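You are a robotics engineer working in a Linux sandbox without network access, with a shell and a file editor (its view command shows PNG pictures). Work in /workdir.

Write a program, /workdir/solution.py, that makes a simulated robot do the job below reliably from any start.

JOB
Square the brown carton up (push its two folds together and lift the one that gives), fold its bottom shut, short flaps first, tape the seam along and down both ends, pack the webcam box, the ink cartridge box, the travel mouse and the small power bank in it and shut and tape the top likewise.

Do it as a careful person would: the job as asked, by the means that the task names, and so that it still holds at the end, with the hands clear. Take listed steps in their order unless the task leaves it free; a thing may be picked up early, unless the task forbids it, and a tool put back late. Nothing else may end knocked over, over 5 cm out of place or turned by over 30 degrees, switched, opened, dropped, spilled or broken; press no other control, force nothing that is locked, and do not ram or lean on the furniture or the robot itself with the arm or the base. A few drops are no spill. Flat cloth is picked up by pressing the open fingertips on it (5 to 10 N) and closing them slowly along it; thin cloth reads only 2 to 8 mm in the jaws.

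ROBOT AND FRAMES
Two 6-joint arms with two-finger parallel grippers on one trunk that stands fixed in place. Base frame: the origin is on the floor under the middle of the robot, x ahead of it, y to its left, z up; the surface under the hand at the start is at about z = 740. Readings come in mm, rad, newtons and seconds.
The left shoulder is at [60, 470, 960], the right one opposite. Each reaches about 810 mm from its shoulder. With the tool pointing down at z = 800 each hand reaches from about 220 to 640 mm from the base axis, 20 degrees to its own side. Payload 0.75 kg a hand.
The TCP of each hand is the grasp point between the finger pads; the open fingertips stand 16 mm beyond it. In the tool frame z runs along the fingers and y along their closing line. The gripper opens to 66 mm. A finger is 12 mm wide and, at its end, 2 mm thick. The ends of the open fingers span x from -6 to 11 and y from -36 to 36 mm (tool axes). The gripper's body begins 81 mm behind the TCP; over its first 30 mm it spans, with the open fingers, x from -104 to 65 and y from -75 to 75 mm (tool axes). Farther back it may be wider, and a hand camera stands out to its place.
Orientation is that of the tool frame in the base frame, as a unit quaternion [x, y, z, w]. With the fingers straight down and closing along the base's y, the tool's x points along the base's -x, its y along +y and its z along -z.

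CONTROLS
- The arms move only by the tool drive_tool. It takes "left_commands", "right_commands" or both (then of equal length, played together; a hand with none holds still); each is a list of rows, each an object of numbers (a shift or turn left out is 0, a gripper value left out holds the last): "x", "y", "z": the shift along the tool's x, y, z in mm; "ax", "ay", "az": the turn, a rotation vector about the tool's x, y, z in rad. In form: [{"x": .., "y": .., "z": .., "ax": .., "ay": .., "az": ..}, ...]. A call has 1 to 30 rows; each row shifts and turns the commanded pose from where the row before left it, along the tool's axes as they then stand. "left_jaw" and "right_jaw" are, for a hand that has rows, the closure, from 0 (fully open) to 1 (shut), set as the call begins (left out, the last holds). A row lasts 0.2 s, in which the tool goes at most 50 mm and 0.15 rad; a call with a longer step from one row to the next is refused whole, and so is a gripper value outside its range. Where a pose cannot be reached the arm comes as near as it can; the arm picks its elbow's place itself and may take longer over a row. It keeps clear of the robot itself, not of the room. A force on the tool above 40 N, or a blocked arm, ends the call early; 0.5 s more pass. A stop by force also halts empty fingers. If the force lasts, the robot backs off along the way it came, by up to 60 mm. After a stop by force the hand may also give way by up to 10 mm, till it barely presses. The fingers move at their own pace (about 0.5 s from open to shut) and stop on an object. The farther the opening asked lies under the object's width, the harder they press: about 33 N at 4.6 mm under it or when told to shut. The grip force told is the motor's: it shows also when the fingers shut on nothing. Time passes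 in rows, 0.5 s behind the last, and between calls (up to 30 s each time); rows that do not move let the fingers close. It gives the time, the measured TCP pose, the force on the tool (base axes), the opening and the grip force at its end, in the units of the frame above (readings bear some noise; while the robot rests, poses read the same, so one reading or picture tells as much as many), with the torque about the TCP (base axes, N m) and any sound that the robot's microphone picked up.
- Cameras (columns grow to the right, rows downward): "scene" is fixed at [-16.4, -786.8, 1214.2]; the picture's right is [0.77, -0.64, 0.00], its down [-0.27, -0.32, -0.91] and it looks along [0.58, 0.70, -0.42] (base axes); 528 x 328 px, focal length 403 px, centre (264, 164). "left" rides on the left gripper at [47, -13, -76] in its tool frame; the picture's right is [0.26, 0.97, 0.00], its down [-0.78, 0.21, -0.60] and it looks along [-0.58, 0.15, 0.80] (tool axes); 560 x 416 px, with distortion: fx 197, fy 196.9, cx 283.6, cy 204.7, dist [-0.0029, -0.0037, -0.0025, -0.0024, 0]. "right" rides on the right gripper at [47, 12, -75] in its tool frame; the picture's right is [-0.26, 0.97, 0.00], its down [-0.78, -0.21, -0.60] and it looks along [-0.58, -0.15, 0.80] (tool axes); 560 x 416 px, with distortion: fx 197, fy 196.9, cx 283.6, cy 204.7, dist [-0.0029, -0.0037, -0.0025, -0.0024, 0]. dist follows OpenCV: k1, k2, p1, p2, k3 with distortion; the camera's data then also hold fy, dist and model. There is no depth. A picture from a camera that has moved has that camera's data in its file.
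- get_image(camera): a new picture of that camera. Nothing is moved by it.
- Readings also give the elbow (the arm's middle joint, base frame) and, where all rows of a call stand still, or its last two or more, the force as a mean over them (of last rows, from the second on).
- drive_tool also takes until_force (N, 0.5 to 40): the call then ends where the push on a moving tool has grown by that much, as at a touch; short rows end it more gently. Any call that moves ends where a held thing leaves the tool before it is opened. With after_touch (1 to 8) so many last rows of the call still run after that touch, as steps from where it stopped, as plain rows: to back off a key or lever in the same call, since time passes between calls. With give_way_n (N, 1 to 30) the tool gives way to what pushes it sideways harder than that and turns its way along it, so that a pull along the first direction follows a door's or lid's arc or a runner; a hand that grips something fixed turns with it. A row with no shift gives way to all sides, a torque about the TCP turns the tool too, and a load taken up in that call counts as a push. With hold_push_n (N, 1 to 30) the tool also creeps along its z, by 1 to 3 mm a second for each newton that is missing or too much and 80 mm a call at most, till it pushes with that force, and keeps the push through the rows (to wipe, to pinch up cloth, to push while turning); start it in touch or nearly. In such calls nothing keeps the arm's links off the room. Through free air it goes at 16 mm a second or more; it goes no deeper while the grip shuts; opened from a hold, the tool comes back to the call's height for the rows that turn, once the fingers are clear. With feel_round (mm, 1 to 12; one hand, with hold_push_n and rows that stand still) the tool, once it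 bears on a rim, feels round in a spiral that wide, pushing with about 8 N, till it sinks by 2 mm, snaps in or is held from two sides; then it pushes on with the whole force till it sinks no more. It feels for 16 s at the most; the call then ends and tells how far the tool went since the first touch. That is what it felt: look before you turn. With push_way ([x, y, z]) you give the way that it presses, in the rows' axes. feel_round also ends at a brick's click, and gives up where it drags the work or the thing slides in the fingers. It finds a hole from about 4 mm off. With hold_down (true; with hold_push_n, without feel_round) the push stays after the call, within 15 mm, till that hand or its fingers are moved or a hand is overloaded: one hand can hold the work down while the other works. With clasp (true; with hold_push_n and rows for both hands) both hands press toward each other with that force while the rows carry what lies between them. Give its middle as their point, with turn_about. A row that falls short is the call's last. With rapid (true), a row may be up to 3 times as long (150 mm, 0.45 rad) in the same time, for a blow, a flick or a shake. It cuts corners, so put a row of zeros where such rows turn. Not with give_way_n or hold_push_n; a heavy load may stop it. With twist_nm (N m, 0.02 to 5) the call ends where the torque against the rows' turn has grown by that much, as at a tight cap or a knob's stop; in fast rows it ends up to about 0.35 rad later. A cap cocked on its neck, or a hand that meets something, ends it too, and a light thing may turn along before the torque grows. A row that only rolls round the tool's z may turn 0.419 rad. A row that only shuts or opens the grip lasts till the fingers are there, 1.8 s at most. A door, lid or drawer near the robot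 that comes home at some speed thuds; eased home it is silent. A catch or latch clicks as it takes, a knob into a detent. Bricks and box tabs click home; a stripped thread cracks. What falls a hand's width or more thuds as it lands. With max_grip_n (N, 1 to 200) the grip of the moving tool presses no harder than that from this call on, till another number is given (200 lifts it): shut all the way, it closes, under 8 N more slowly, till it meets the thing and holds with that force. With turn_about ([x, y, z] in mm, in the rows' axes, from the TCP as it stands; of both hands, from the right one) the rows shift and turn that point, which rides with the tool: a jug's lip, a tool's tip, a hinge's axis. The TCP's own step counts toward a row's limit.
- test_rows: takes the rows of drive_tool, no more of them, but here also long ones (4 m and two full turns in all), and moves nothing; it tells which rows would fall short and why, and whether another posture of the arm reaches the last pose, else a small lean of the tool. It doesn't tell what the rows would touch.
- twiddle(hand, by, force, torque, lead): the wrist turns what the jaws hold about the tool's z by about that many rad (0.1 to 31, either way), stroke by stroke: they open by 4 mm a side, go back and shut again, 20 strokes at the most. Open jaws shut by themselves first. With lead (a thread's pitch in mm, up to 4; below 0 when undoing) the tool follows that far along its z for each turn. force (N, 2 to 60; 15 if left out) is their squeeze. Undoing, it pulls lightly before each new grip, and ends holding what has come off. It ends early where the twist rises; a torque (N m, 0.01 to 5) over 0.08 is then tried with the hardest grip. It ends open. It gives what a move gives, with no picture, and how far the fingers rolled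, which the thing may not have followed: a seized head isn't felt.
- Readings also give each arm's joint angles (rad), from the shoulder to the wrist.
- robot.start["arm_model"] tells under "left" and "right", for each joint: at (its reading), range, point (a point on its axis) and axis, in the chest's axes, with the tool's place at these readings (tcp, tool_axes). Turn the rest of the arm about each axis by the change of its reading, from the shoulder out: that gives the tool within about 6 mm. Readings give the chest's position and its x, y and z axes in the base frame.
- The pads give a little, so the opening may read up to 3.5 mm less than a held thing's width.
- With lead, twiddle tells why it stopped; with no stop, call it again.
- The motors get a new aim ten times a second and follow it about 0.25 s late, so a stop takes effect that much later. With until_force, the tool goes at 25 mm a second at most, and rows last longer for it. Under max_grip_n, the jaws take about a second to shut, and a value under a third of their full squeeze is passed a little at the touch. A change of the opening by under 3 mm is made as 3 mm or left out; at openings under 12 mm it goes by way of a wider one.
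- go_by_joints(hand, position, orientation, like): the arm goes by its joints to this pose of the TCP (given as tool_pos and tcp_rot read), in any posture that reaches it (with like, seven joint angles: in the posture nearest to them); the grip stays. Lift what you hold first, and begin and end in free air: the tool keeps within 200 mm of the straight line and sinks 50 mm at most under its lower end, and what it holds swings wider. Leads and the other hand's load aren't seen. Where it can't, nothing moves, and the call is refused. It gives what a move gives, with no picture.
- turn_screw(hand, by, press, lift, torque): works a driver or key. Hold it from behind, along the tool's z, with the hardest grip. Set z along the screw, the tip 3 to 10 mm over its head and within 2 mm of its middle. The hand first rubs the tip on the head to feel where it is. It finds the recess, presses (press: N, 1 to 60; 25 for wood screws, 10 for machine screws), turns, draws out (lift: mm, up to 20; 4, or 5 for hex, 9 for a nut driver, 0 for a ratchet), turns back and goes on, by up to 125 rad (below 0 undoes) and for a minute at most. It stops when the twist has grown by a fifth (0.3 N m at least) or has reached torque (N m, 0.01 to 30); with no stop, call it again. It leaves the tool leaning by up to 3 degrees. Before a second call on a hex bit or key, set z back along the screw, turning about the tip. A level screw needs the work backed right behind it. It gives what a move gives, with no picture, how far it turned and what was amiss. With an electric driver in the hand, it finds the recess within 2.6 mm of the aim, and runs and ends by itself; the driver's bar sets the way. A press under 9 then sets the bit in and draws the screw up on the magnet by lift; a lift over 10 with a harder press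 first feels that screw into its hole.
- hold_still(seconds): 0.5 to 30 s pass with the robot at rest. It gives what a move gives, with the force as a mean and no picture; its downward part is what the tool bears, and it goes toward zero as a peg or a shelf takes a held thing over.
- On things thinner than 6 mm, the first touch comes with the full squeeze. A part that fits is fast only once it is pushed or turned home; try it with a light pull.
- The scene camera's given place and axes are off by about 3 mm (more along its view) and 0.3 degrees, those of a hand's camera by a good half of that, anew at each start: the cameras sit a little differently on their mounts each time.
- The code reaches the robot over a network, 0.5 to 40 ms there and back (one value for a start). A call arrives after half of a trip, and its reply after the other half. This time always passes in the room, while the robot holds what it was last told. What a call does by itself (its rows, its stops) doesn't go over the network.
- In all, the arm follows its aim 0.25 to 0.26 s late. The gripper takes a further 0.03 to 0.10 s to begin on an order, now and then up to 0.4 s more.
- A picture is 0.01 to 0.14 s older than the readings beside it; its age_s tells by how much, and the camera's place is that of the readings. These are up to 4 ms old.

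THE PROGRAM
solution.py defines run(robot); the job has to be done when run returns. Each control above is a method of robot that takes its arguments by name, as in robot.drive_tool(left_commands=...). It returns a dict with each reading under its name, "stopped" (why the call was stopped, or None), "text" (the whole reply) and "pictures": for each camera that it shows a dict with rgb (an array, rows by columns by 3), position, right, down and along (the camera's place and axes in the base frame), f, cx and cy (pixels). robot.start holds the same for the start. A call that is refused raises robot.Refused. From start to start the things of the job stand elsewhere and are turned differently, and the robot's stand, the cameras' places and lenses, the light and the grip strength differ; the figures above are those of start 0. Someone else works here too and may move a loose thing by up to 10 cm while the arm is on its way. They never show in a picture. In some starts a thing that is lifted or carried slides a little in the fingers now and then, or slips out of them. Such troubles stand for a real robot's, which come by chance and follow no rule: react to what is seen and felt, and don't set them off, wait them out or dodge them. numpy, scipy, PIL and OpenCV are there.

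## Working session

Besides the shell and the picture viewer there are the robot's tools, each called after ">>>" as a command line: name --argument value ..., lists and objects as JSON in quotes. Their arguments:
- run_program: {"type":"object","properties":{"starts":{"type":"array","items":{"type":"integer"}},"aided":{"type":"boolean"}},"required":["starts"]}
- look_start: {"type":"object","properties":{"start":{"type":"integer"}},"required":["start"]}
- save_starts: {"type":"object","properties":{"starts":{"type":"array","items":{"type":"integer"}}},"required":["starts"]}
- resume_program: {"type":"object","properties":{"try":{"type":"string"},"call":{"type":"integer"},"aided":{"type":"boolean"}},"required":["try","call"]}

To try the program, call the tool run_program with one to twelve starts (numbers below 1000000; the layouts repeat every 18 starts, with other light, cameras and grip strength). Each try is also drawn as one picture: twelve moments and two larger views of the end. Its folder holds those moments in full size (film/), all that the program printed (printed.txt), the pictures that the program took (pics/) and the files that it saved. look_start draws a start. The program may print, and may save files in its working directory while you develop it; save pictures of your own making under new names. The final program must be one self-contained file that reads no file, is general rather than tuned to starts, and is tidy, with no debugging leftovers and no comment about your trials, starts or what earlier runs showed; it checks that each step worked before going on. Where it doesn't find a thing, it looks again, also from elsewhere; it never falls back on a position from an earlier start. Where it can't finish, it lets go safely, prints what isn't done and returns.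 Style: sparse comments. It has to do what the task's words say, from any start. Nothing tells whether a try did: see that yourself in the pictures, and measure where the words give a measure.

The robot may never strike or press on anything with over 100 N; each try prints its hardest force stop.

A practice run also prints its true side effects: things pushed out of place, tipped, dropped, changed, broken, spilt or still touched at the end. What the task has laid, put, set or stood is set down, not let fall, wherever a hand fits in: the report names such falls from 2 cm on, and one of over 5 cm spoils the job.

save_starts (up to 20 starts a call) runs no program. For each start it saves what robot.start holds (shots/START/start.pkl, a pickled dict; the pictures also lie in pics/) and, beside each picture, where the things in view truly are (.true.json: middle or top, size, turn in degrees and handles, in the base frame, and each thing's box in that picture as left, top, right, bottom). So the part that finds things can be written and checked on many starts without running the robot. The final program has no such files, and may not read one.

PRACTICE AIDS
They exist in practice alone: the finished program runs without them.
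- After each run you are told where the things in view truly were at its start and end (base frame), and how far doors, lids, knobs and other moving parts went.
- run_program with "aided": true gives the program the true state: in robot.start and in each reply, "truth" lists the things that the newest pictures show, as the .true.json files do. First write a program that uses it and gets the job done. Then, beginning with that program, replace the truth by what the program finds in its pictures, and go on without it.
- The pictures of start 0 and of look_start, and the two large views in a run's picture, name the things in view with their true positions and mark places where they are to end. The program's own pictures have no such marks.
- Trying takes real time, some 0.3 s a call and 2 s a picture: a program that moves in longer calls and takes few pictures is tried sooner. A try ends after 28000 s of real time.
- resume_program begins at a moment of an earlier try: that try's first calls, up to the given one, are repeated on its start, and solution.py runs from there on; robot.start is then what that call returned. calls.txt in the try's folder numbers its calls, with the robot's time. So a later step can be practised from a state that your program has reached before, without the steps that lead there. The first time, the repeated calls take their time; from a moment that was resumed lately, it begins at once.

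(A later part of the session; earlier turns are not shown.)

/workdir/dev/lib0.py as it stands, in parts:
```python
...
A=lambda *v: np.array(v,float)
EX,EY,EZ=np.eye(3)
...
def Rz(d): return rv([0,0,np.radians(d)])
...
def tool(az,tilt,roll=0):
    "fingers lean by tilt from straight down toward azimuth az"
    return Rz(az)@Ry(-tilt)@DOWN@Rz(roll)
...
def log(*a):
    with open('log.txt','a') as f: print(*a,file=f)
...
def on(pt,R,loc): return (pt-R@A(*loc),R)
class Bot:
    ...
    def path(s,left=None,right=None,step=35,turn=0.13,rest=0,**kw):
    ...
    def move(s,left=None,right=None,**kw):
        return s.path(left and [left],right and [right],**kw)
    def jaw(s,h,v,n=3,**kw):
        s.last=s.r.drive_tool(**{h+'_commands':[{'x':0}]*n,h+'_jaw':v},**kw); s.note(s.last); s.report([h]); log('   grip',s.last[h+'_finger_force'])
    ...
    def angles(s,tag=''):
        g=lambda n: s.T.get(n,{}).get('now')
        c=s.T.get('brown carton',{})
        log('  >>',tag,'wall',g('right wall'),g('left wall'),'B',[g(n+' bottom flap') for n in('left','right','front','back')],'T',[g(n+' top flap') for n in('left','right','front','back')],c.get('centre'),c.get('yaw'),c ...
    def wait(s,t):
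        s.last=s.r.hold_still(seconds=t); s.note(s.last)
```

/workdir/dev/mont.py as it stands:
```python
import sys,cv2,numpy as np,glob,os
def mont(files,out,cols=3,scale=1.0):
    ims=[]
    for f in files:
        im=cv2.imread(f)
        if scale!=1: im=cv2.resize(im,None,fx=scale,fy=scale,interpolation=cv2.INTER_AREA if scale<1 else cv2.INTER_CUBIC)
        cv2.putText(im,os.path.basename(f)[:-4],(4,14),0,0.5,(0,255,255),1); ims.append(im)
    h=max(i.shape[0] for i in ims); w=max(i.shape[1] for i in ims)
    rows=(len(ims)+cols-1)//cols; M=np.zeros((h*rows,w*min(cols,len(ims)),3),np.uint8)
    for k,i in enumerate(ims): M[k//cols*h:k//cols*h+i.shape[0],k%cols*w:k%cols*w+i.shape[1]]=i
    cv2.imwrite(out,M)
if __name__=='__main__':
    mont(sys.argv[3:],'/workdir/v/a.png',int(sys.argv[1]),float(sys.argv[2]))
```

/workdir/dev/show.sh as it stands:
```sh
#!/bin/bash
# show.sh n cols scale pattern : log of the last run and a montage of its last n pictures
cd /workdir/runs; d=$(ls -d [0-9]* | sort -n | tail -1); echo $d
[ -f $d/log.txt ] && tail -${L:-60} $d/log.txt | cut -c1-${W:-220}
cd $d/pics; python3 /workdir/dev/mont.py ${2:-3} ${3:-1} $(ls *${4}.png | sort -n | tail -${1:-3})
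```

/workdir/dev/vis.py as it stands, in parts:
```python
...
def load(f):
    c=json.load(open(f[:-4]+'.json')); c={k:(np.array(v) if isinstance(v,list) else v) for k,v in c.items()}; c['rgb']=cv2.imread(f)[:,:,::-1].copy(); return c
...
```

View /workdir/v/a.png

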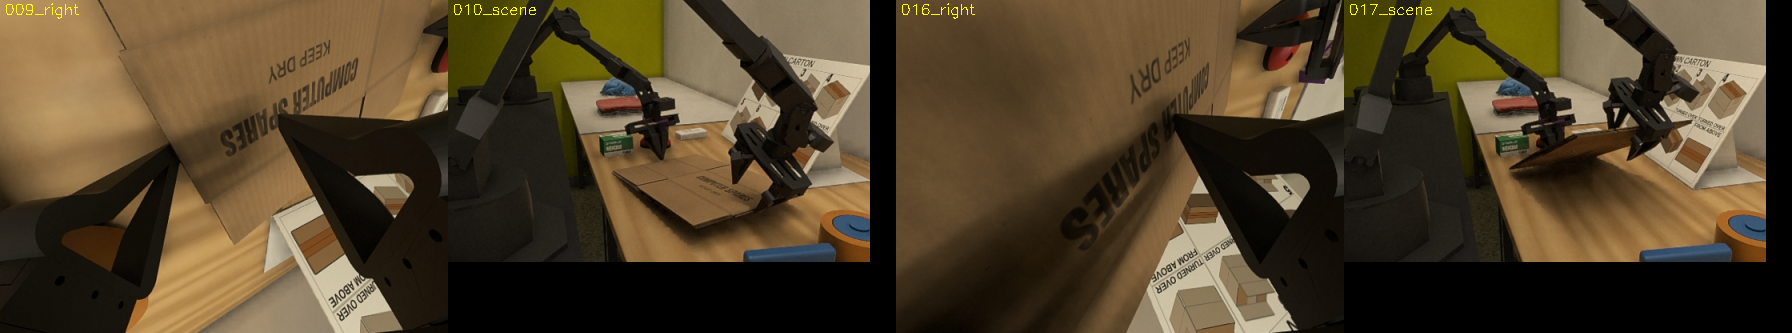

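```bash
cd /workdir && cat >> dev/lib0.py <<'EOF'
def shift(b,name,to,yaw_to):
    t=b.T[name];c=np.array(t['centre']);yaw=t['yaw']+(90 if t['size'][0]<t['size'][1] else 0)
    az=np.degrees(np.arctan2(c[1]-470,c[0]-60)); yaw=az+(yaw-az+90)%180-90
    R=tool(yaw,0);z=A(0,0,max(c[2],760))-A(0,0,c[2])
    b.move(left=(c+90*EZ,R),left_jaw=0);b.move(left=(c+z,R),step=15);b.jaw('left',1,4,max_grip_n=15)
    q=A(*to,c[2]);R2=tool(yaw_to,0)
    b.path(left=[(c+90*EZ,R),(q+90*EZ,R2),(q+z+2*EZ,R2)],step=25);b.jaw('left',0,3,max_grip_n=200);b.move(left=(q+90*EZ,R2))
EOF
cat > dev/e1.py <<'EOF'
def run(robot):
    b=Bot(robot);b.quiet=True
    shift(b,'webcam box',(300,260),-20);shift(b,'travel mouse',(410,260),-60)
    for tl,tr,rr in ((42,40,0),(42,15,0),(28,15,0),(42,25,90),(42,5,90),(35,25,0)):
        c=b.T['brown carton']; C=A(*c['centre'][:2],740); yaw=c['yaw']; e=Rz(yaw)@EX
        L=C-110*e; H=C+110*e+3*EZ
        RL=tool(yaw,tl); RR=tool(yaw+180,tr,rr)
        LT=(9,0,16);RT=(3,-34,16) if rr else LT
        b.move(left=on(L-25*e+60*EZ,RL,LT),right=on(H+175*e+60*EZ,RR,RT),left_jaw=1,right_jaw=0 if rr else 1)
        b.move(left=on(L-20*e-5*EZ,RL,LT),right=on(H+170*e-5*EZ,RR,RT),step=15)
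        log('VARIANT',tl,tr,rr)
        for ov,up in ((5,-4),(15,-2),(22,15),(30,25),(38,30),(46,30)):
            b.move(left=on(L+(ov/3-4)*e-8*EZ,RL,LT),right=on(H+(155-ov)*e+up*EZ,RR,RT),step=8,rest=2)
            w=b.T['right wall']['now'];log(ov,up,w,b.T['brown carton']['centre'],b.T['brown carton']['tilt'],'FL',b.last['left_force'],'FR',b.last['right_force'])
            if w>6: break
        b.move(left=on(L-15*e-3*EZ,RL,LT),right=on(H+170*e,RR,RT),step=12)
        b.move(left=on(L-25*e+60*EZ,RL,LT),right=on(H+175*e+60*EZ,RR,RT));b.wait(1);b.angles()
EOF
cat dev/lib0.py dev/e1.py > solution.py
```

```text
(no output)
```

>>> run_program --starts '[17]' --aided true

```text
start 17: the program ran to its end; ended at 121 s after 78 calls; force stops 4, the hardest at 40 N; side effects: none; picture: runs/010_start17/film.png
truly, at the start (base frame, mm): brown carton middle [430.0, -156.0, 742.0], turned -78.0 degrees; webcam box middle [330.0, 61.0, 765.0], turned -174.0 degrees; brown carton inside top [386.0, -165.0, 818.0], turned -78.0 degrees; ink cartridge box middle [507.0, 255.0, 764.0], turned 125.0 degrees; travel mouse middle [452.0, 78.0, 756.0], turned -115.0 degrees; small power bank middle [588.0, 127.0, 751.0], turned 7.0 degrees; brown carton left wall middle [422.0, -122.0, 748.0], turned to 2.0 degrees (shut 90.0, open 0.0); brown carton left bottom flap middle [339.0, -139.0, 748.0], turned to 0.0 degrees (shut 90.0, open 0.0); brown carton back bottom flap middle [374.0, -321.0, 751.0], turned to 0.0 degrees (shut 90.0, open 0.0); brown carton front bottom flap middle [343.0, -175.0, 742.0], turned to 0.0 degrees (shut 90.0, open 0.0); brown carton back wall middle [461.0, -303.0, 751.0], turned to 178.0 degrees (shut 90.0, open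 0.0); brown carton left top flap middle [505.0, -104.0, 748.0], turned to 0.0 degrees (shut 90.0, open 0.0); brown carton right bottom flap middle [385.0, -355.0, 744.0], turned to -0.0 degrees (shut 90.0, open 0.0); brown carton right wall middle [468.0, -337.0, 744.0], turned to 2.0 degrees (shut 90.0, open 0.0); brown carton front top flap middle [517.0, -138.0, 742.0], turned to 0.0 degrees (shut 90.0, open 0.0); brown carton back top flap middle [548.0, -284.0, 751.0], turned to 0.0 degrees (shut 90.0, open 0.0)
truly, at the end (base frame, mm): brown carton middle [453.0, -178.0, 742.0], turned -91.0 degrees; webcam box middle [300.0, 255.0, 765.0], turned 158.0 degrees; brown carton inside top [409.0, -178.0, 818.0], turned -91.0 degrees; ink cartridge box middle [507.0, 255.0, 764.0], turned 125.0 degrees; travel mouse middle [409.0, 256.0, 757.0], turned -150.0 degrees; small power bank middle [588.0, 127.0, 751.0], turned 7.0 degrees; brown carton left wall middle [454.0, -143.0, 748.0], turned to 2.0 degrees (shut 90.0, open 0.0); brown carton right wall middle [452.0, -363.0, 744.0], turned to 2.0 degrees (shut 90.0, open 0.0); brown carton left bottom flap middle [369.0, -142.0, 748.0], turned to 0.0 degrees (shut 90.0, open 0.0); brown carton left top flap middle [539.0, -144.0, 748.0], turned to 0.0 degrees (shut 90.0, open 0.0); brown carton right bottom flap middle [367.0, -362.0, 744.0], turned to 0.1 degrees (shut 90.0, open 0.0); brown carton right top flap middle [536.0, -364.0, 744.0], turned to 0.2 degrees (shut 90.0, open 0.0); brown carton back wall middle [452.0, -328.0, 751.0], turned to 178.0 degrees (shut 90.0, open 0.0); blue tape gun middle [550.0, -538.0, 769.0], turned -10.0 degrees; brown carton front bottom flap middle [364.0, -177.0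, 742.0], turned to 0.0 degrees (shut 90.0, open 0.0); brown carton back bottom flap middle [363.0, -327.0, 751.0], turned to 0.1 degrees (shut 90.0, open 0.0)
truly, parts that move: brown carton left wall turns from 90 (shut) to 0 (open) degrees: 2 at the start, 2 to 9.7 on the way, 2 at the end; brown carton left bottom flap turns from 90 (shut) to 0 (open) degrees: 0 at the start, 0 to 0 on the way, 0 at the end; brown carton back bottom flap turns from 90 (shut) to 0 (open) degrees: 0 at the start, 0 to 0.1 on the way, 0.1 at the end; brown carton front bottom flap turns from 90 (shut) to 0 (open) degrees: 0 at the start, 0 to 0 on the way, 0 at the end; brown carton back wall turns from 90 (shut) to 0 (open) degrees: 178 at the start, 170.3 to 178 on the way, 178 at the end; brown carton left top flap turns from 90 (shut) to 0 (open) degrees: 0 at the start, 0 to 0 on the way, 0 at the end; brown carton right bottom flap turns from 90 (shut) to 0 (open) degrees: -0 at the start, -0 to 0.2 on the way, 0.1 at the end; brown carton right wall turns from 90 (shut) to 0 (open) degrees: 2 at the start, 2 to 9.7 on the way, 2 at the end
```

```bash
/workdir/dev/show.sh 1
```

```text
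010_start17
VARIANT 42 40 0
5 -4 2.0 [431.0, -161.0, 742.0] 0 FL [-6.9, 12.3, 10.6] FR [2.7, -11.5, 9.1]
15 -2 2.0 [431.0, -162.0, 742.0] 0 FL [-12.1, 18.5, 15.4] FR [10.0, -13.3, 2.8]
22 15 2.0 [431.0, -162.0, 743.0] 1 FL [-15.1, 24.3, 19.2] FR [9.5, -14.0, -6.7]
l t 33.9 cmd [407.5 -50.3 749.9] err [13.4  8.7 11.8] [-0.2 -0.2  0.7] F [2.6, -2.3, 0.1] op 10.0 q [ 49  52  78  58  22 -78]
r t 33.9 cmd [ 479.6 -389.2  786. ] err [ 11.4 -41.4  -5.2] [-0.9 -1.1 -4.8] F [-5.2, 0.6, 3.3] op 0.0 q [ -11   41   94   41   65 -133]
   !! ['stops so far: 1, the hardest at 40 N', 'stopped in row 4 (left hand): the force on the tool passed its limit at 40 N (the readings are from after the stop); the commanded pose is now the measured one']
30 25 2.2 [430.0, -164.0, 747.0] 3 FL [2.6, -2.3, 0.1] FR [-5.2, 0.6, 3.3]
38 30 2.2 [434.0, -163.0, 747.0] 3 FL [-12.0, 25.1, 18.1] FR [11.1, -20.3, -4.7]
46 30 9.7 [434.0, -164.0, 742.0] 0 FL [-16.1, 28.8, 21.4] FR [12.2, -22.9, -3.1]
  >>  wall 2.0 2.0 B [0.0, -0.0, 0.0, 0.0] T [0.0, -0.0, 0.1, 0.0] [430.0, -156.0, 742.0] -80.0 0
VARIANT 42 15 0
5 -4 2.0 [430.0, -158.0, 742.0] 0 FL [-7.4, 12.4, 10.0] FR [6.3, -7.6, 4.3]
15 -2 2.0 [431.0, -161.0, 742.0] 0 FL [-9.9, 14.9, 12.2] FR [7.2, -11.0, 3.2]
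22 15 2.0 [430.0, -161.0, 745.0] 2 FL [-14.2, 21.5, 16.3] FR [9.2, -12.3, -5.7]
30 25 2.0 [431.0, -162.0, 748.0] 3 FL [-17.0, 26.6, 20.2] FR [8.0, -15.1, -5.1]
l t 51.2 cmd [411.7 -52.2 749.9] err [ 6.3 10.7 11.6] [-0.3 -0.1  0.1] F [3.3, -3.4, -0.3] op 0.0 q [ 49  52  77  59  24 -81]
r t 51.2 cmd [ 468.6 -375.1  790.8] err [  9.8 -49.6  -9.4] [-1.6 -0.3 -3.5] F [-3.1, -0.9, 2.1] op 0.0 q [   0   32  103   18   49 -109]
   !! ['stops so far: 2, the hardest at 40 N', 'stopped in row 2 (left hand): the force on the tool passed its limit at 40 N (the readings are from after the stop); the commanded pose is now the measured one']
38 30 2.0 [432.0, -163.0, 748.0] 3 FL [3.3, -3.4, -0.3] FR [-3.1, -0.9, 2.1]
l t 53.4 cmd [412.2 -54.9 749.9] err [10.3 11.9 11.8] [-0.3 -0.3  0.4] F [2.5, -2.2, 0.4] op 0.0 q [ 48  52  76  58  24 -80]
r t 53.4 cmd [ 467.2 -367.2  790.8] err [ 11.  -59.7  -7.6] [-2.  -0.6 -4.7] F [-2.0, -1.1, 2.1] op 0.0 q [   0   31  103   17   48 -107]
   !! ['stops so far: 3, the hardest at 40 N', 'stopped in row 9 (left hand): the force on the tool passed its limit at 40 N (the readings are from after the stop); the commanded pose is now the measured one']
46 30 2.0 [435.0, -164.0, 749.0] 4 FL [2.5, -2.2, 0.4] FR [-2.0, -1.1, 2.1]
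  >>  wall 2.0 2.0 B [0.0, 0.0, 0.0, 0.0] T [0.0, 0.0, 0.1, 0.0] [436.0, -164.0, 742.0] -82.0 0
VARIANT 28 15 0
5 -4 2.0 [438.0, -172.0, 742.0] 0 FL [-9.1, 12.9, 7.5] FR [4.6, -9.2, 5.7]
15 -2 2.0 [438.0, -172.0, 742.0] 0 FL [-9.5, 15.5, 10.2] FR [6.2, -11.7, 2.6]
22 15 2.1 [441.0, -168.0, 746.0] 1 FL [-12.9, 22.5, 13.5] FR [9.8, -13.2, -5.1]
30 25 2.1 [441.0, -168.0, 749.0] 3 FL [-14.5, 25.9, 14.0] FR [10.5, -15.9, -5.4]
38 30 2.1 [441.0, -168.0, 750.0] 4 FL [-17.1, 29.9, 16.9] FR [10.3, -19.2, -3.8]
l t 67.5 cmd [422.3 -66.7 750.4] err [13.1 18.1 10.6] [1.1 0.5 1.2] F [6.6, -8.7, 2.8] op 0.5 q [ 50  59  55  20  44 -43]
r t 67.5 cmd [ 465.8 -376.4  790.8] err [  9.3 -55.9  -5.5] [-2.  -0.3 -4.3] F [-0.1, 0.5, 0.4] op 0.0 q [  -1   30  104   18   48 -107]
   !! ['stops so far: 4, the hardest at 40 N', 'stopped in row 3 (left hand): the force on the tool passed its limit at 40 N (the readings are from after the stop); the commanded pose is now the measured one']
46 30 2.1 [441.0, -169.0, 751.0] 4 FL [6.6, -8.7, 2.8] FR [-0.1, 0.5, 0.4]
  >>  wall 2.0 2.0 B [0.0, 0.0, 0.0, 0.1] T [0.0, 0.0, 0.1, 0.1] [442.0, -168.0, 742.0] -84.0 0
VARIANT 42 25 90
5 -4 2.0 [442.0, -169.0, 742.0] 0 FL [-7.4, 12.3, 10.0] FR [5.4, -9.2, 4.6]
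15 -2 2.0 [442.0, -172.0, 742.0] 0 FL [-11.0, 16.3, 12.1] FR [9.1, -6.1, 0.2]
22 15 2.0 [442.0, -172.0, 745.0] 1 FL [-11.3, 18.4, 13.1] FR [9.2, -8.2, -6.4]
30 25 2.0 [443.0, -173.0, 748.0] 3 FL [-13.8, 21.6, 14.3] FR [7.8, -11.8, -5.5]
38 30 2.0 [444.0, -174.0, 749.0] 4 FL [-16.5, 25.9, 16.4] FR [7.4, -14.5, -5.3]
46 30 2.0 [446.0, -175.0, 749.0] 4 FL [-17.3, 28.9, 17.7] FR [8.9, -18.7, -4.6]
  >>  wall 2.0 2.0 B [0.0, 0.0, 0.0, 0.1] T [0.0, 0.0, 0.0, 0.1] [441.0, -169.0, 742.0] -86.0 0
VARIANT 42 5 90
5 -4 2.0 [443.0, -165.0, 746.0] 2 FL [-9.5, 16.7, 10.6] FR [-4.9, -8.4, 10.5]
15 -2 2.0 [457.0, -165.0, 747.0] 2 FL [-7.4, 14.3, 9.7] FR [-4.1, -6.8, 6.9]
22 15 2.0 [454.0, -173.0, 743.0] 1 FL [-6.3, 12.6, 8.5] FR [0.5, -0.2, -6.7]
30 25 2.0 [452.0, -178.0, 742.0] 0 FL [-7.9, 13.1, 8.1] FR [-1.2, -0.9, -5.8]
38 30 2.0 [453.0, -181.0, 742.0] 0 FL [-8.1, 12.6, 7.4] FR [-0.6, -1.8, -6.1]
46 30 2.0 [453.0, -183.0, 742.0] 0 FL [-9.0, 13.1, 8.9] FR [-2.5, -2.4, -4.4]
  >>  wall 2.0 2.0 B [0.0, 0.2, 0.0, 0.1] T [0.0, 0.1, 0.0, 0.1] [454.0, -184.0, 742.0] -89.0 0
VARIANT 35 25 0
5 -4 2.0 [454.0, -184.0, 742.0] 0 FL [-11.6, 16.2, 8.0] FR [-0.2, -11.2, 8.3]
15 -2 2.0 [454.0, -184.0, 743.0] 0 FL [-14.8, 21.7, 11.3] FR [4.7, -10.3, 4.2]
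22 15 2.0 [455.0, -184.0, 746.0] 2 FL [-14.9, 22.3, 11.0] FR [6.7, -11.8, -7.6]
30 25 2.1 [457.0, -185.0, 749.0] 4 FL [-17.2, 25.4, 13.8] FR [7.6, -15.6, -5.1]
38 30 2.1 [462.0, -184.0, 750.0] 5 FL [-16.0, 26.2, 13.1] FR [7.3, -18.7, -5.4]
46 30 2.1 [467.0, -180.0, 750.0] 4 FL [-14.5, 26.0, 12.6] FR [6.5, -20.4, -3.1]
  >>  wall 2.0 2.0 B [0.0, 0.1, 0.0, 0.1] T [0.0, 0.2, 0.0, 0.1] [453.0, -178.0, 742.0] -91.0 0
```

```bash
cd /workdir
python3 - <<'EOF'
import cv2,numpy as np
def c(f,x,y,w,h,s):
    im=cv2.imread(f)[y:y+h,x:x+w]; return cv2.resize((255*(im/255.)**0.6).astype(np.uint8),None,fx=s,fy=s,interpolation=cv2.INTER_CUBIC)
a=c('runs/004_start17/pics/004_left.png',30,125,500,115,3.2);b=c('runs/004_start17/pics/005_right.png',60,115,500,125,3.2)
d=c('runs/008_start17/pics/005_right.png',150,0,250,300,2.4);e=c('runs/007_start13/pics/018_left.png',200,0,300,250,2.88)
r=np.hstack([d,e]);r=np.pad(r,((0,0),(0,1600-r.shape[1]),(0,0)))
cv2.imwrite('v/a.png',np.vstack([a,b,r]))
EOF
```

```text
(no output)
```

View /workdir/v/a.png

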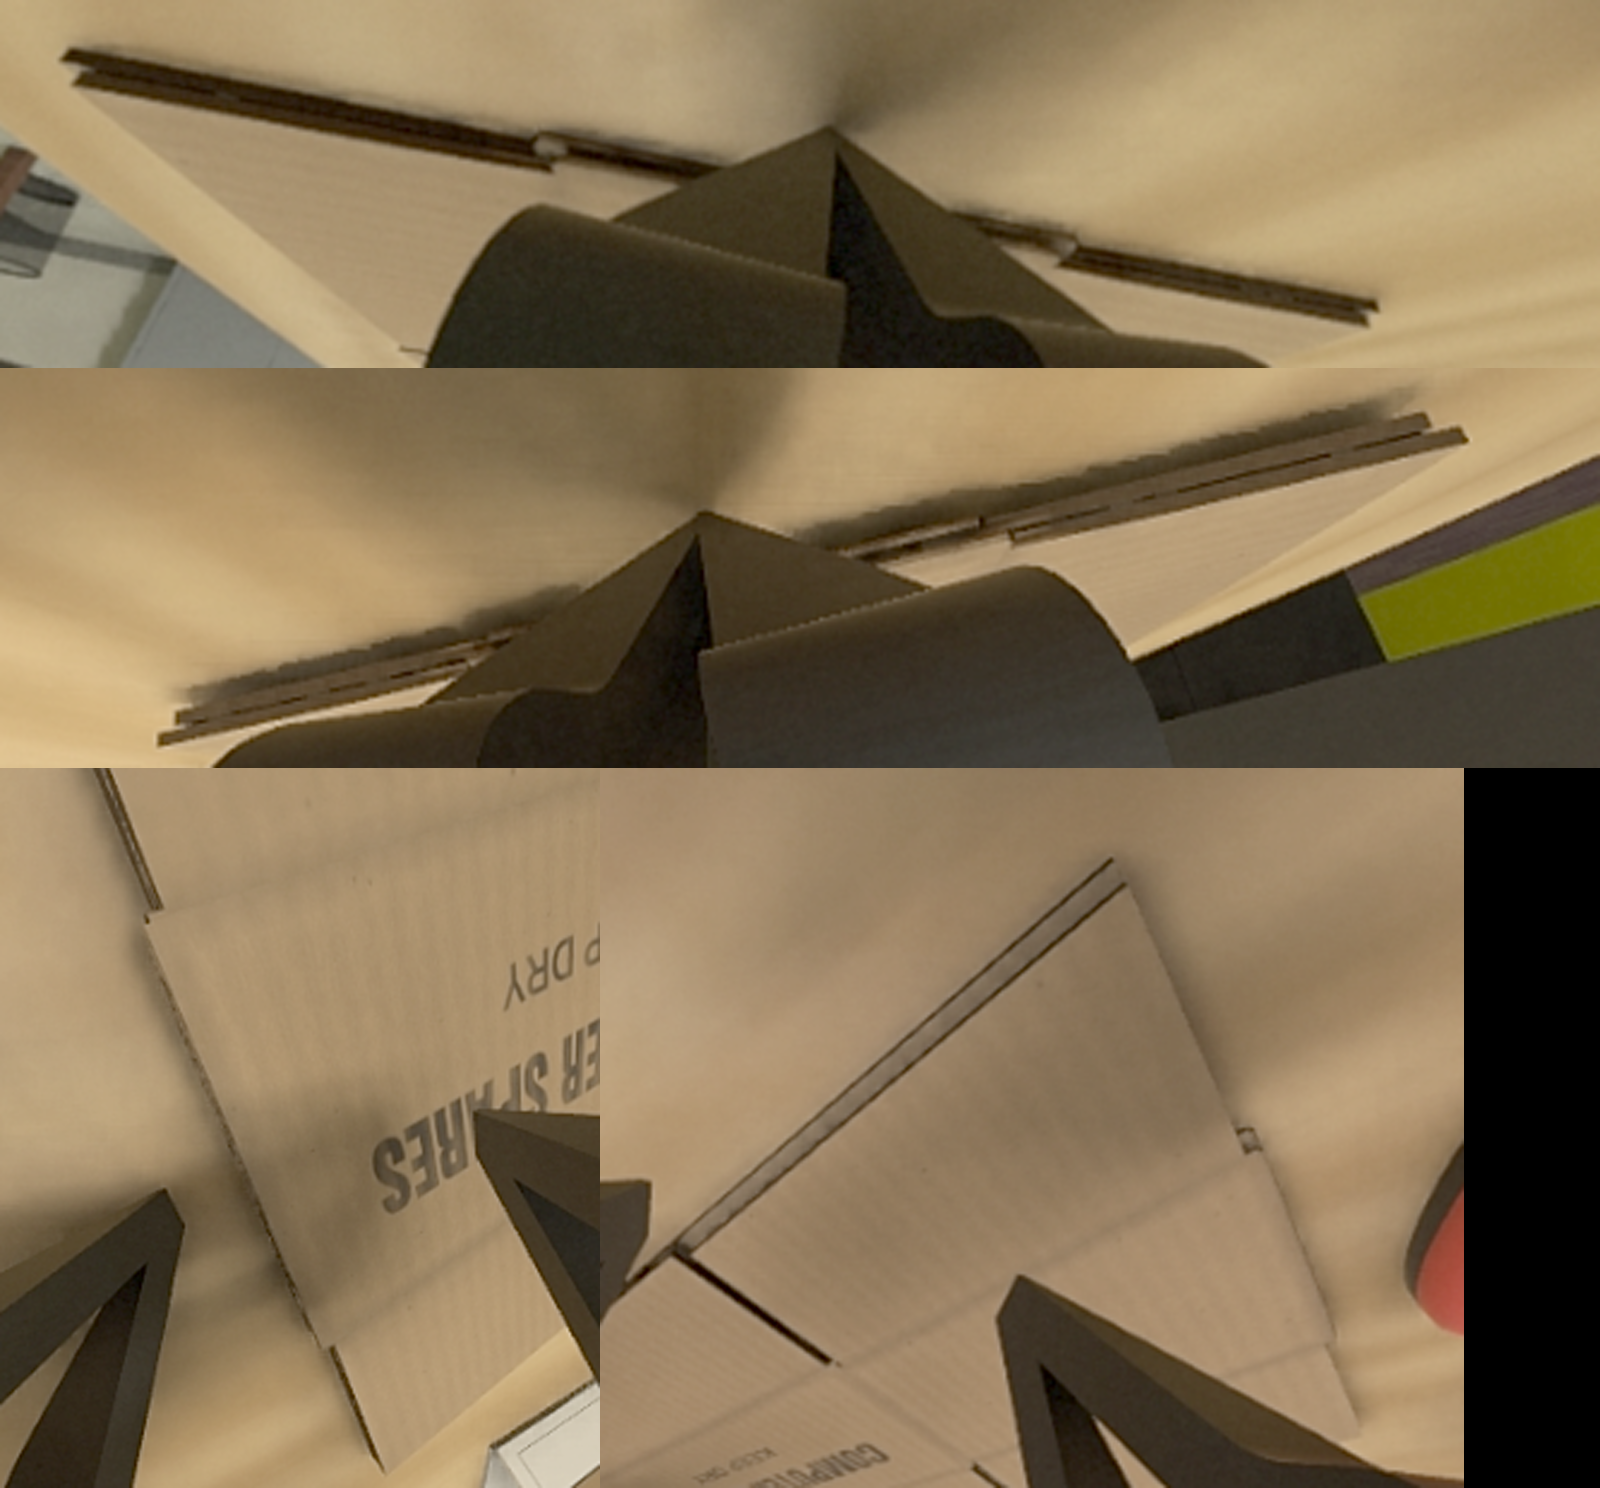

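```bash
cd /workdir; ls; ls runs dev
```

```text
dev
pics
runs
shots
solution.py
start0
v
dev:
e1.py
lib0.py
mont.py
show.sh
vis.py

runs:
002_start4
003_start8
004_start17
005_start17
006_start13
007_start13
008_start17
009_start17
010_start17
```

```bash
cd /workdir; cat dev/lib0.py; echo ------; cat dev/e1.py; cat dev/show.sh dev/mont.py dev/vis.py
```

```text
import numpy as np, cv2, time, json, pickle
from scipy.spatial.transform import Rotation as Rot
np.set_printoptions(precision=1, suppress=True, linewidth=200)
A=lambda *v: np.array(v,float)
EX,EY,EZ=np.eye(3)
def unit(v):
    v=np.asarray(v,float); return v/np.linalg.norm(v)
def rv(v): return Rot.from_rotvec(np.asarray(v,float)).as_matrix()
def logr(R): return Rot.from_matrix(R).as_rotvec()
def Rz(d): return rv([0,0,np.radians(d)])
def Ry(d): return rv([0,np.radians(d),0])
def Rx(d): return rv([np.radians(d),0,0])
DOWN=np.diag([-1.,1,-1])
def frame(z,y):
    z=unit(z); y=np.asarray(y,float); y=unit(y-z*(y@z)); return np.c_[np.cross(y,z),y,z]
def tool(az,tilt,roll=0):
    "fingers lean by tilt from straight down toward azimuth az"
    return Rz(az)@Ry(-tilt)@DOWN@Rz(roll)
SH={'left':A(60,470,960),'right':A(60,-470,960)}
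LO=np.degrees([-3.05,-1.815,0.035,-3.05,-1.83,-3.05]);HI=np.degrees([3.05,1.22,3.106,3.05,2.199,3.05])
def ik(h,p,R,flip=False):
    w=p-200*R[:,2]-SH[h]; az=np.degrees(np.arctan2(w[1],w[0])); r=np.hypot(w[0],w[1]); d=np.hypot(r,w[2])
    c=(d*d-305.9**2-300**2)/(2*305.9*300)
    if c>1: return None
    e=np.arccos(c); u=np.arctan2(r,w[2])-np.arctan2(300*np.sin(e),305.9+300*c)
    M=(Rz(az)@Ry(np.degrees(u+e))).T@R
    q5=np.arccos(np.clip(M[2,2],-1,1)); q4=np.arctan2(M[1,2],M[0,2]); q6=np.arctan2(M[2,1],-M[2,0])
    if flip: q5=-q5; q4-=np.pi*np.sign(q4); q6-=np.pi*np.sign(q6)
    s=-1 if h=='left' else 1
    return np.degrees([s*np.radians(az),u-0.196,e+0.196,s*q4,q5,s*q6])
def log(*a):
    with open('log.txt','a') as f: print(*a,file=f)
def at(tip,R): return (tip-R@A(3,0,16),R)
def on(pt,R,loc): return (pt-R@A(*loc),R)
class Bot:
    def __init__(s,robot):
        s.r=robot; s.last=robot.start; s.T={}; s.note(robot.start); s.quiet=False
        s.cmd={h:s.pose(h) for h in('left','right')}
    def note(s,r):
        for t in r.get('truth') or []: s.T[t['name'].replace('brown carton ','')]=t
    def pose(s,h):
        return np.array(s.last[h+'_tool_pos'],float),Rot.from_quat(s.last[h+'_tcp_rot']).as_matrix()
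    def q(s,h): return np.degrees(np.array(s.last[h+'_joint angles'])[[0,1,3,4,5,6]])
    def report(s,hs):
        for h in hs:
            p,R=s.pose(h); c=s.cmd[h]
            log(h[0],'t',s.last['clock'],'cmd',c[0],'err',p-c[0],np.degrees(logr(R@c[1].T)),'F',s.last[h+'_force'],'op',s.last[h+'_opening'],'q',s.q(h).round().astype(int))
        extra=[l for l in s.last['text'].split('\n') if not l.startswith(('left_','right_','clock','chest','left joints','right joints'))]
        if extra: log('   !!',extra)
    def path(s,left=None,right=None,step=35,turn=0.13,rest=0,**kw):
        T={h:[s.cmd[h]]+[(np.array(p,float),R) for p,R in t] for h,t in(('left',left),('right',right)) if t is not None}
        rows={h:[] for h in T}
        for k in range(1,len(next(iter(T.values())))):
            n=1
            for h,t in T.items():
                n=max(n,int(np.ceil(np.linalg.norm(t[k][0]-t[k-1][0])/step)),int(np.ceil(np.linalg.norm(logr(t[k-1][1].T@t[k][1]))/turn)))
            for h,t in T.items():
                (p0,R0),(p,R)=t[k-1],t[k]; w=logr(R0.T@R)
                for i in range(n):
                    d=(R0@rv(w*i/n)).T@(p-p0)/n
                    rows[h].append(dict(zip(('x','y','z','ax','ay','az'),map(float,[*d,*(w/n)]))))
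        for h in T: rows[h]+=[{'x':0}]*rest
        n=len(rows[h])
        for i in range(0,n,30):
            s.last=s.r.drive_tool(**{h+'_commands':rows[h][i:i+30] for h in T},**kw); s.note(s.last)
            if s.last['stopped']: break
        for h in T: s.cmd[h]=T[h][-1]
        if not s.quiet or s.last['stopped']: s.report(T)
        if s.last['stopped']:
            for h in T: s.cmd[h]=s.pose(h)
        return s.last
    def move(s,left=None,right=None,**kw):
        return s.path(left and [left],right and [right],**kw)
    def jaw(s,h,v,n=3,**kw):
        s.last=s.r.drive_tool(**{h+'_commands':[{'x':0}]*n,h+'_jaw':v},**kw); s.note(s.last); s.report([h]); log('   grip',s.last[h+'_finger_force'])
    def joints(s,h,p,R,like=None):
        kw={} if like is None else {'like':[float(v) for v in np.insert(np.radians(like),2,0)]}
        s.last=s.r.go_by_joints(hand=h,position=[float(v) for v in p],orientation=[float(v) for v in Rot.from_matrix(R).as_quat()],**kw); s.note(s.last)
        s.cmd[h]=(np.array(p,float),R); s.report([h])
    def pic(s,c):
        r=s.r.get_image(camera=c); s.note(r); return r['pictures'][c]
    def angles(s,tag=''):
        g=lambda n: s.T.get(n,{}).get('now')
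        c=s.T.get('brown carton',{})
        log('  >>',tag,'wall',g('right wall'),g('left wall'),'B',[g(n+' bottom flap') for n in('left','right','front','back')],'T',[g(n+' top flap') for n in('left','right','front','back')],c.get('centre'),c.get('yaw'),c.get('tilt'))
    def wait(s,t):
        s.last=s.r.hold_still(seconds=t); s.note(s.last)
def shift(b,name,to,yaw_to):
    t=b.T[name];c=np.array(t['centre']);yaw=t['yaw']+(90 if t['size'][0]<t['size'][1] else 0)
    az=np.degrees(np.arctan2(c[1]-470,c[0]-60)); yaw=az+(yaw-az+90)%180-90
    R=tool(yaw,0);z=A(0,0,max(c[2],760))-A(0,0,c[2])
    b.move(left=(c+90*EZ,R),left_jaw=0);b.move(left=(c+z,R),step=15);b.jaw('left',1,4,max_grip_n=15)
    q=A(*to,c[2]);R2=tool(yaw_to,0)
    b.path(left=[(c+90*EZ,R),(q+90*EZ,R2),(q+z+2*EZ,R2)],step=25);b.jaw('left',0,3,max_grip_n=200);b.move(left=(q+90*EZ,R2))
------
def run(robot):
    b=Bot(robot);b.quiet=True
    shift(b,'webcam box',(300,260),-20);shift(b,'travel mouse',(410,260),-60)
    for tl,tr,rr in ((42,40,0),(42,15,0),(28,15,0),(42,25,90),(42,5,90),(35,25,0)):
        c=b.T['brown carton']; C=A(*c['centre'][:2],740); yaw=c['yaw']; e=Rz(yaw)@EX
        L=C-110*e; H=C+110*e+3*EZ
        RL=tool(yaw,tl); RR=tool(yaw+180,tr,rr)
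        LT=(9,0,16);RT=(3,-34,16) if rr else LT
        b.move(left=on(L-25*e+60*EZ,RL,LT),right=on(H+175*e+60*EZ,RR,RT),left_jaw=1,right_jaw=0 if rr else 1)
        b.move(left=on(L-20*e-5*EZ,RL,LT),right=on(H+170*e-5*EZ,RR,RT),step=15)
        log('VARIANT',tl,tr,rr)
        for ov,up in ((5,-4),(15,-2),(22,15),(30,25),(38,30),(46,30)):
            b.move(left=on(L+(ov/3-4)*e-8*EZ,RL,LT),right=on(H+(155-ov)*e+up*EZ,RR,RT),step=8,rest=2)
            w=b.T['right wall']['now'];log(ov,up,w,b.T['brown carton']['centre'],b.T['brown carton']['tilt'],'FL',b.last['left_force'],'FR',b.last['right_force'])
            if w>6: break
        b.move(left=on(L-15*e-3*EZ,RL,LT),right=on(H+170*e,RR,RT),step=12)
        b.move(left=on(L-25*e+60*EZ,RL,LT),right=on(H+175*e+60*EZ,RR,RT));b.wait(1);b.angles()
#!/bin/bash
# show.sh n cols scale pattern : log of the last run and a montage of its last n pictures
cd /workdir/runs; d=$(ls -d [0-9]* | sort -n | tail -1); echo $d
[ -f $d/log.txt ] && tail -${L:-60} $d/log.txt | cut -c1-${W:-220}
cd $d/pics; python3 /workdir/dev/mont.py ${2:-3} ${3:-1} $(ls *${4}.png | sort -n | tail -${1:-3})
import sys,cv2,numpy as np,glob,os
def mont(files,out,cols=3,scale=1.0):
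    ims=[]
    for f in files:
        im=cv2.imread(f)
        if scale!=1: im=cv2.resize(im,None,fx=scale,fy=scale,interpolation=cv2.INTER_AREA if scale<1 else cv2.INTER_CUBIC)
        cv2.putText(im,os.path.basename(f)[:-4],(4,14),0,0.5,(0,255,255),1); ims.append(im)
    h=max(i.shape[0] for i in ims); w=max(i.shape[1] for i in ims)
    rows=(len(ims)+cols-1)//cols; M=np.zeros((h*rows,w*min(cols,len(ims)),3),np.uint8)
    for k,i in enumerate(ims): M[k//cols*h:k//cols*h+i.shape[0],k%cols*w:k%cols*w+i.shape[1]]=i
    cv2.imwrite(out,M)
if __name__=='__main__':
    mont(sys.argv[3:],'/workdir/v/a.png',int(sys.argv[1]),float(sys.argv[2]))
import numpy as np,cv2,json
def load(f):
    c=json.load(open(f[:-4]+'.json')); c={k:(np.array(v) if isinstance(v,list) else v) for k,v in c.items()}; c['rgb']=cv2.imread(f)[:,:,::-1].copy(); return c
def proj(c,P):
    d=np.asarray(P,float)-c['position']; z=d@c['along']; x=d@c['right']/z; y=d@c['down']/z
    if 'dist' in c:
        k1,k2,p1,p2,k3=c['dist']; r=x*x+y*y; k=1+k1*r+k2*r*r+k3*r**3
        x,y=x*k+2*p1*x*y+p2*(r+2*x*x),y*k+p1*(r+2*y*y)+2*p2*x*y
    return np.stack([c['cx']+c['f']*x,c['cy']+c.get('fy',c['f'])*y],-1)
def rect(c,o,u,v,ur,vr,s=2,grid=20,gamma=1):
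    U,V=np.meshgrid(np.arange(ur[0],ur[1],1/s),np.arange(vr[0],vr[1],1/s))
    px=proj(c,o+U[...,None]*u+V[...,None]*v).astype(np.float32)
    im=cv2.remap(c['rgb'][:,:,::-1],px[...,0],px[...,1],cv2.INTER_CUBIC)
    im=(255*(im/255.)**gamma).astype(np.uint8)
    if grid:
        ov=im.copy()
        for a in range(-(-ur[0]//grid)*grid,ur[1],grid):
            x=int((a-ur[0])*s); cv2.line(ov,(x,0),(x,im.shape[0]),(0,255,255) if a else (0,0,255),1); cv2.putText(im,str(a),(x+1,10),0,0.35,(0,0,255),1);cv2.putText(ov,str(a),(x+1,10),0,0.35,(0,0,255),1)
        for a in range(-(-vr[0]//grid)*grid,vr[1],grid):
            y=int((a-vr[0])*s); cv2.line(ov,(0,y),(im.shape[1],y),(0,255,255) if a else (0,0,255),1); cv2.putText(im,str(a),(1,y-1),0,0.35,(0,0,255),1);cv2.putText(ov,str(a),(1,y-1),0,0.35,(0,0,255),1)
        im=cv2.addWeighted(im,0.7,ov,0.3,0)
    return im
```

```bash
cd /workdir; ls start0/pics shots/17/pics; python3 -c "
import json
for t in json.load(open('shots/17/pics/000_scene.true.json')): print(t)
" | cut -c1-600
```

```text
shots/17/pics:
000_left.json
000_left.png
000_left.true.json
000_right.json
000_right.png
000_right.true.json
000_scene.json
000_scene.png
000_scene.true.json

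start0/pics:
000_left.json
000_left.png
000_right.json
000_right.png
000_scene.json
000_scene.png
time_s
things
```

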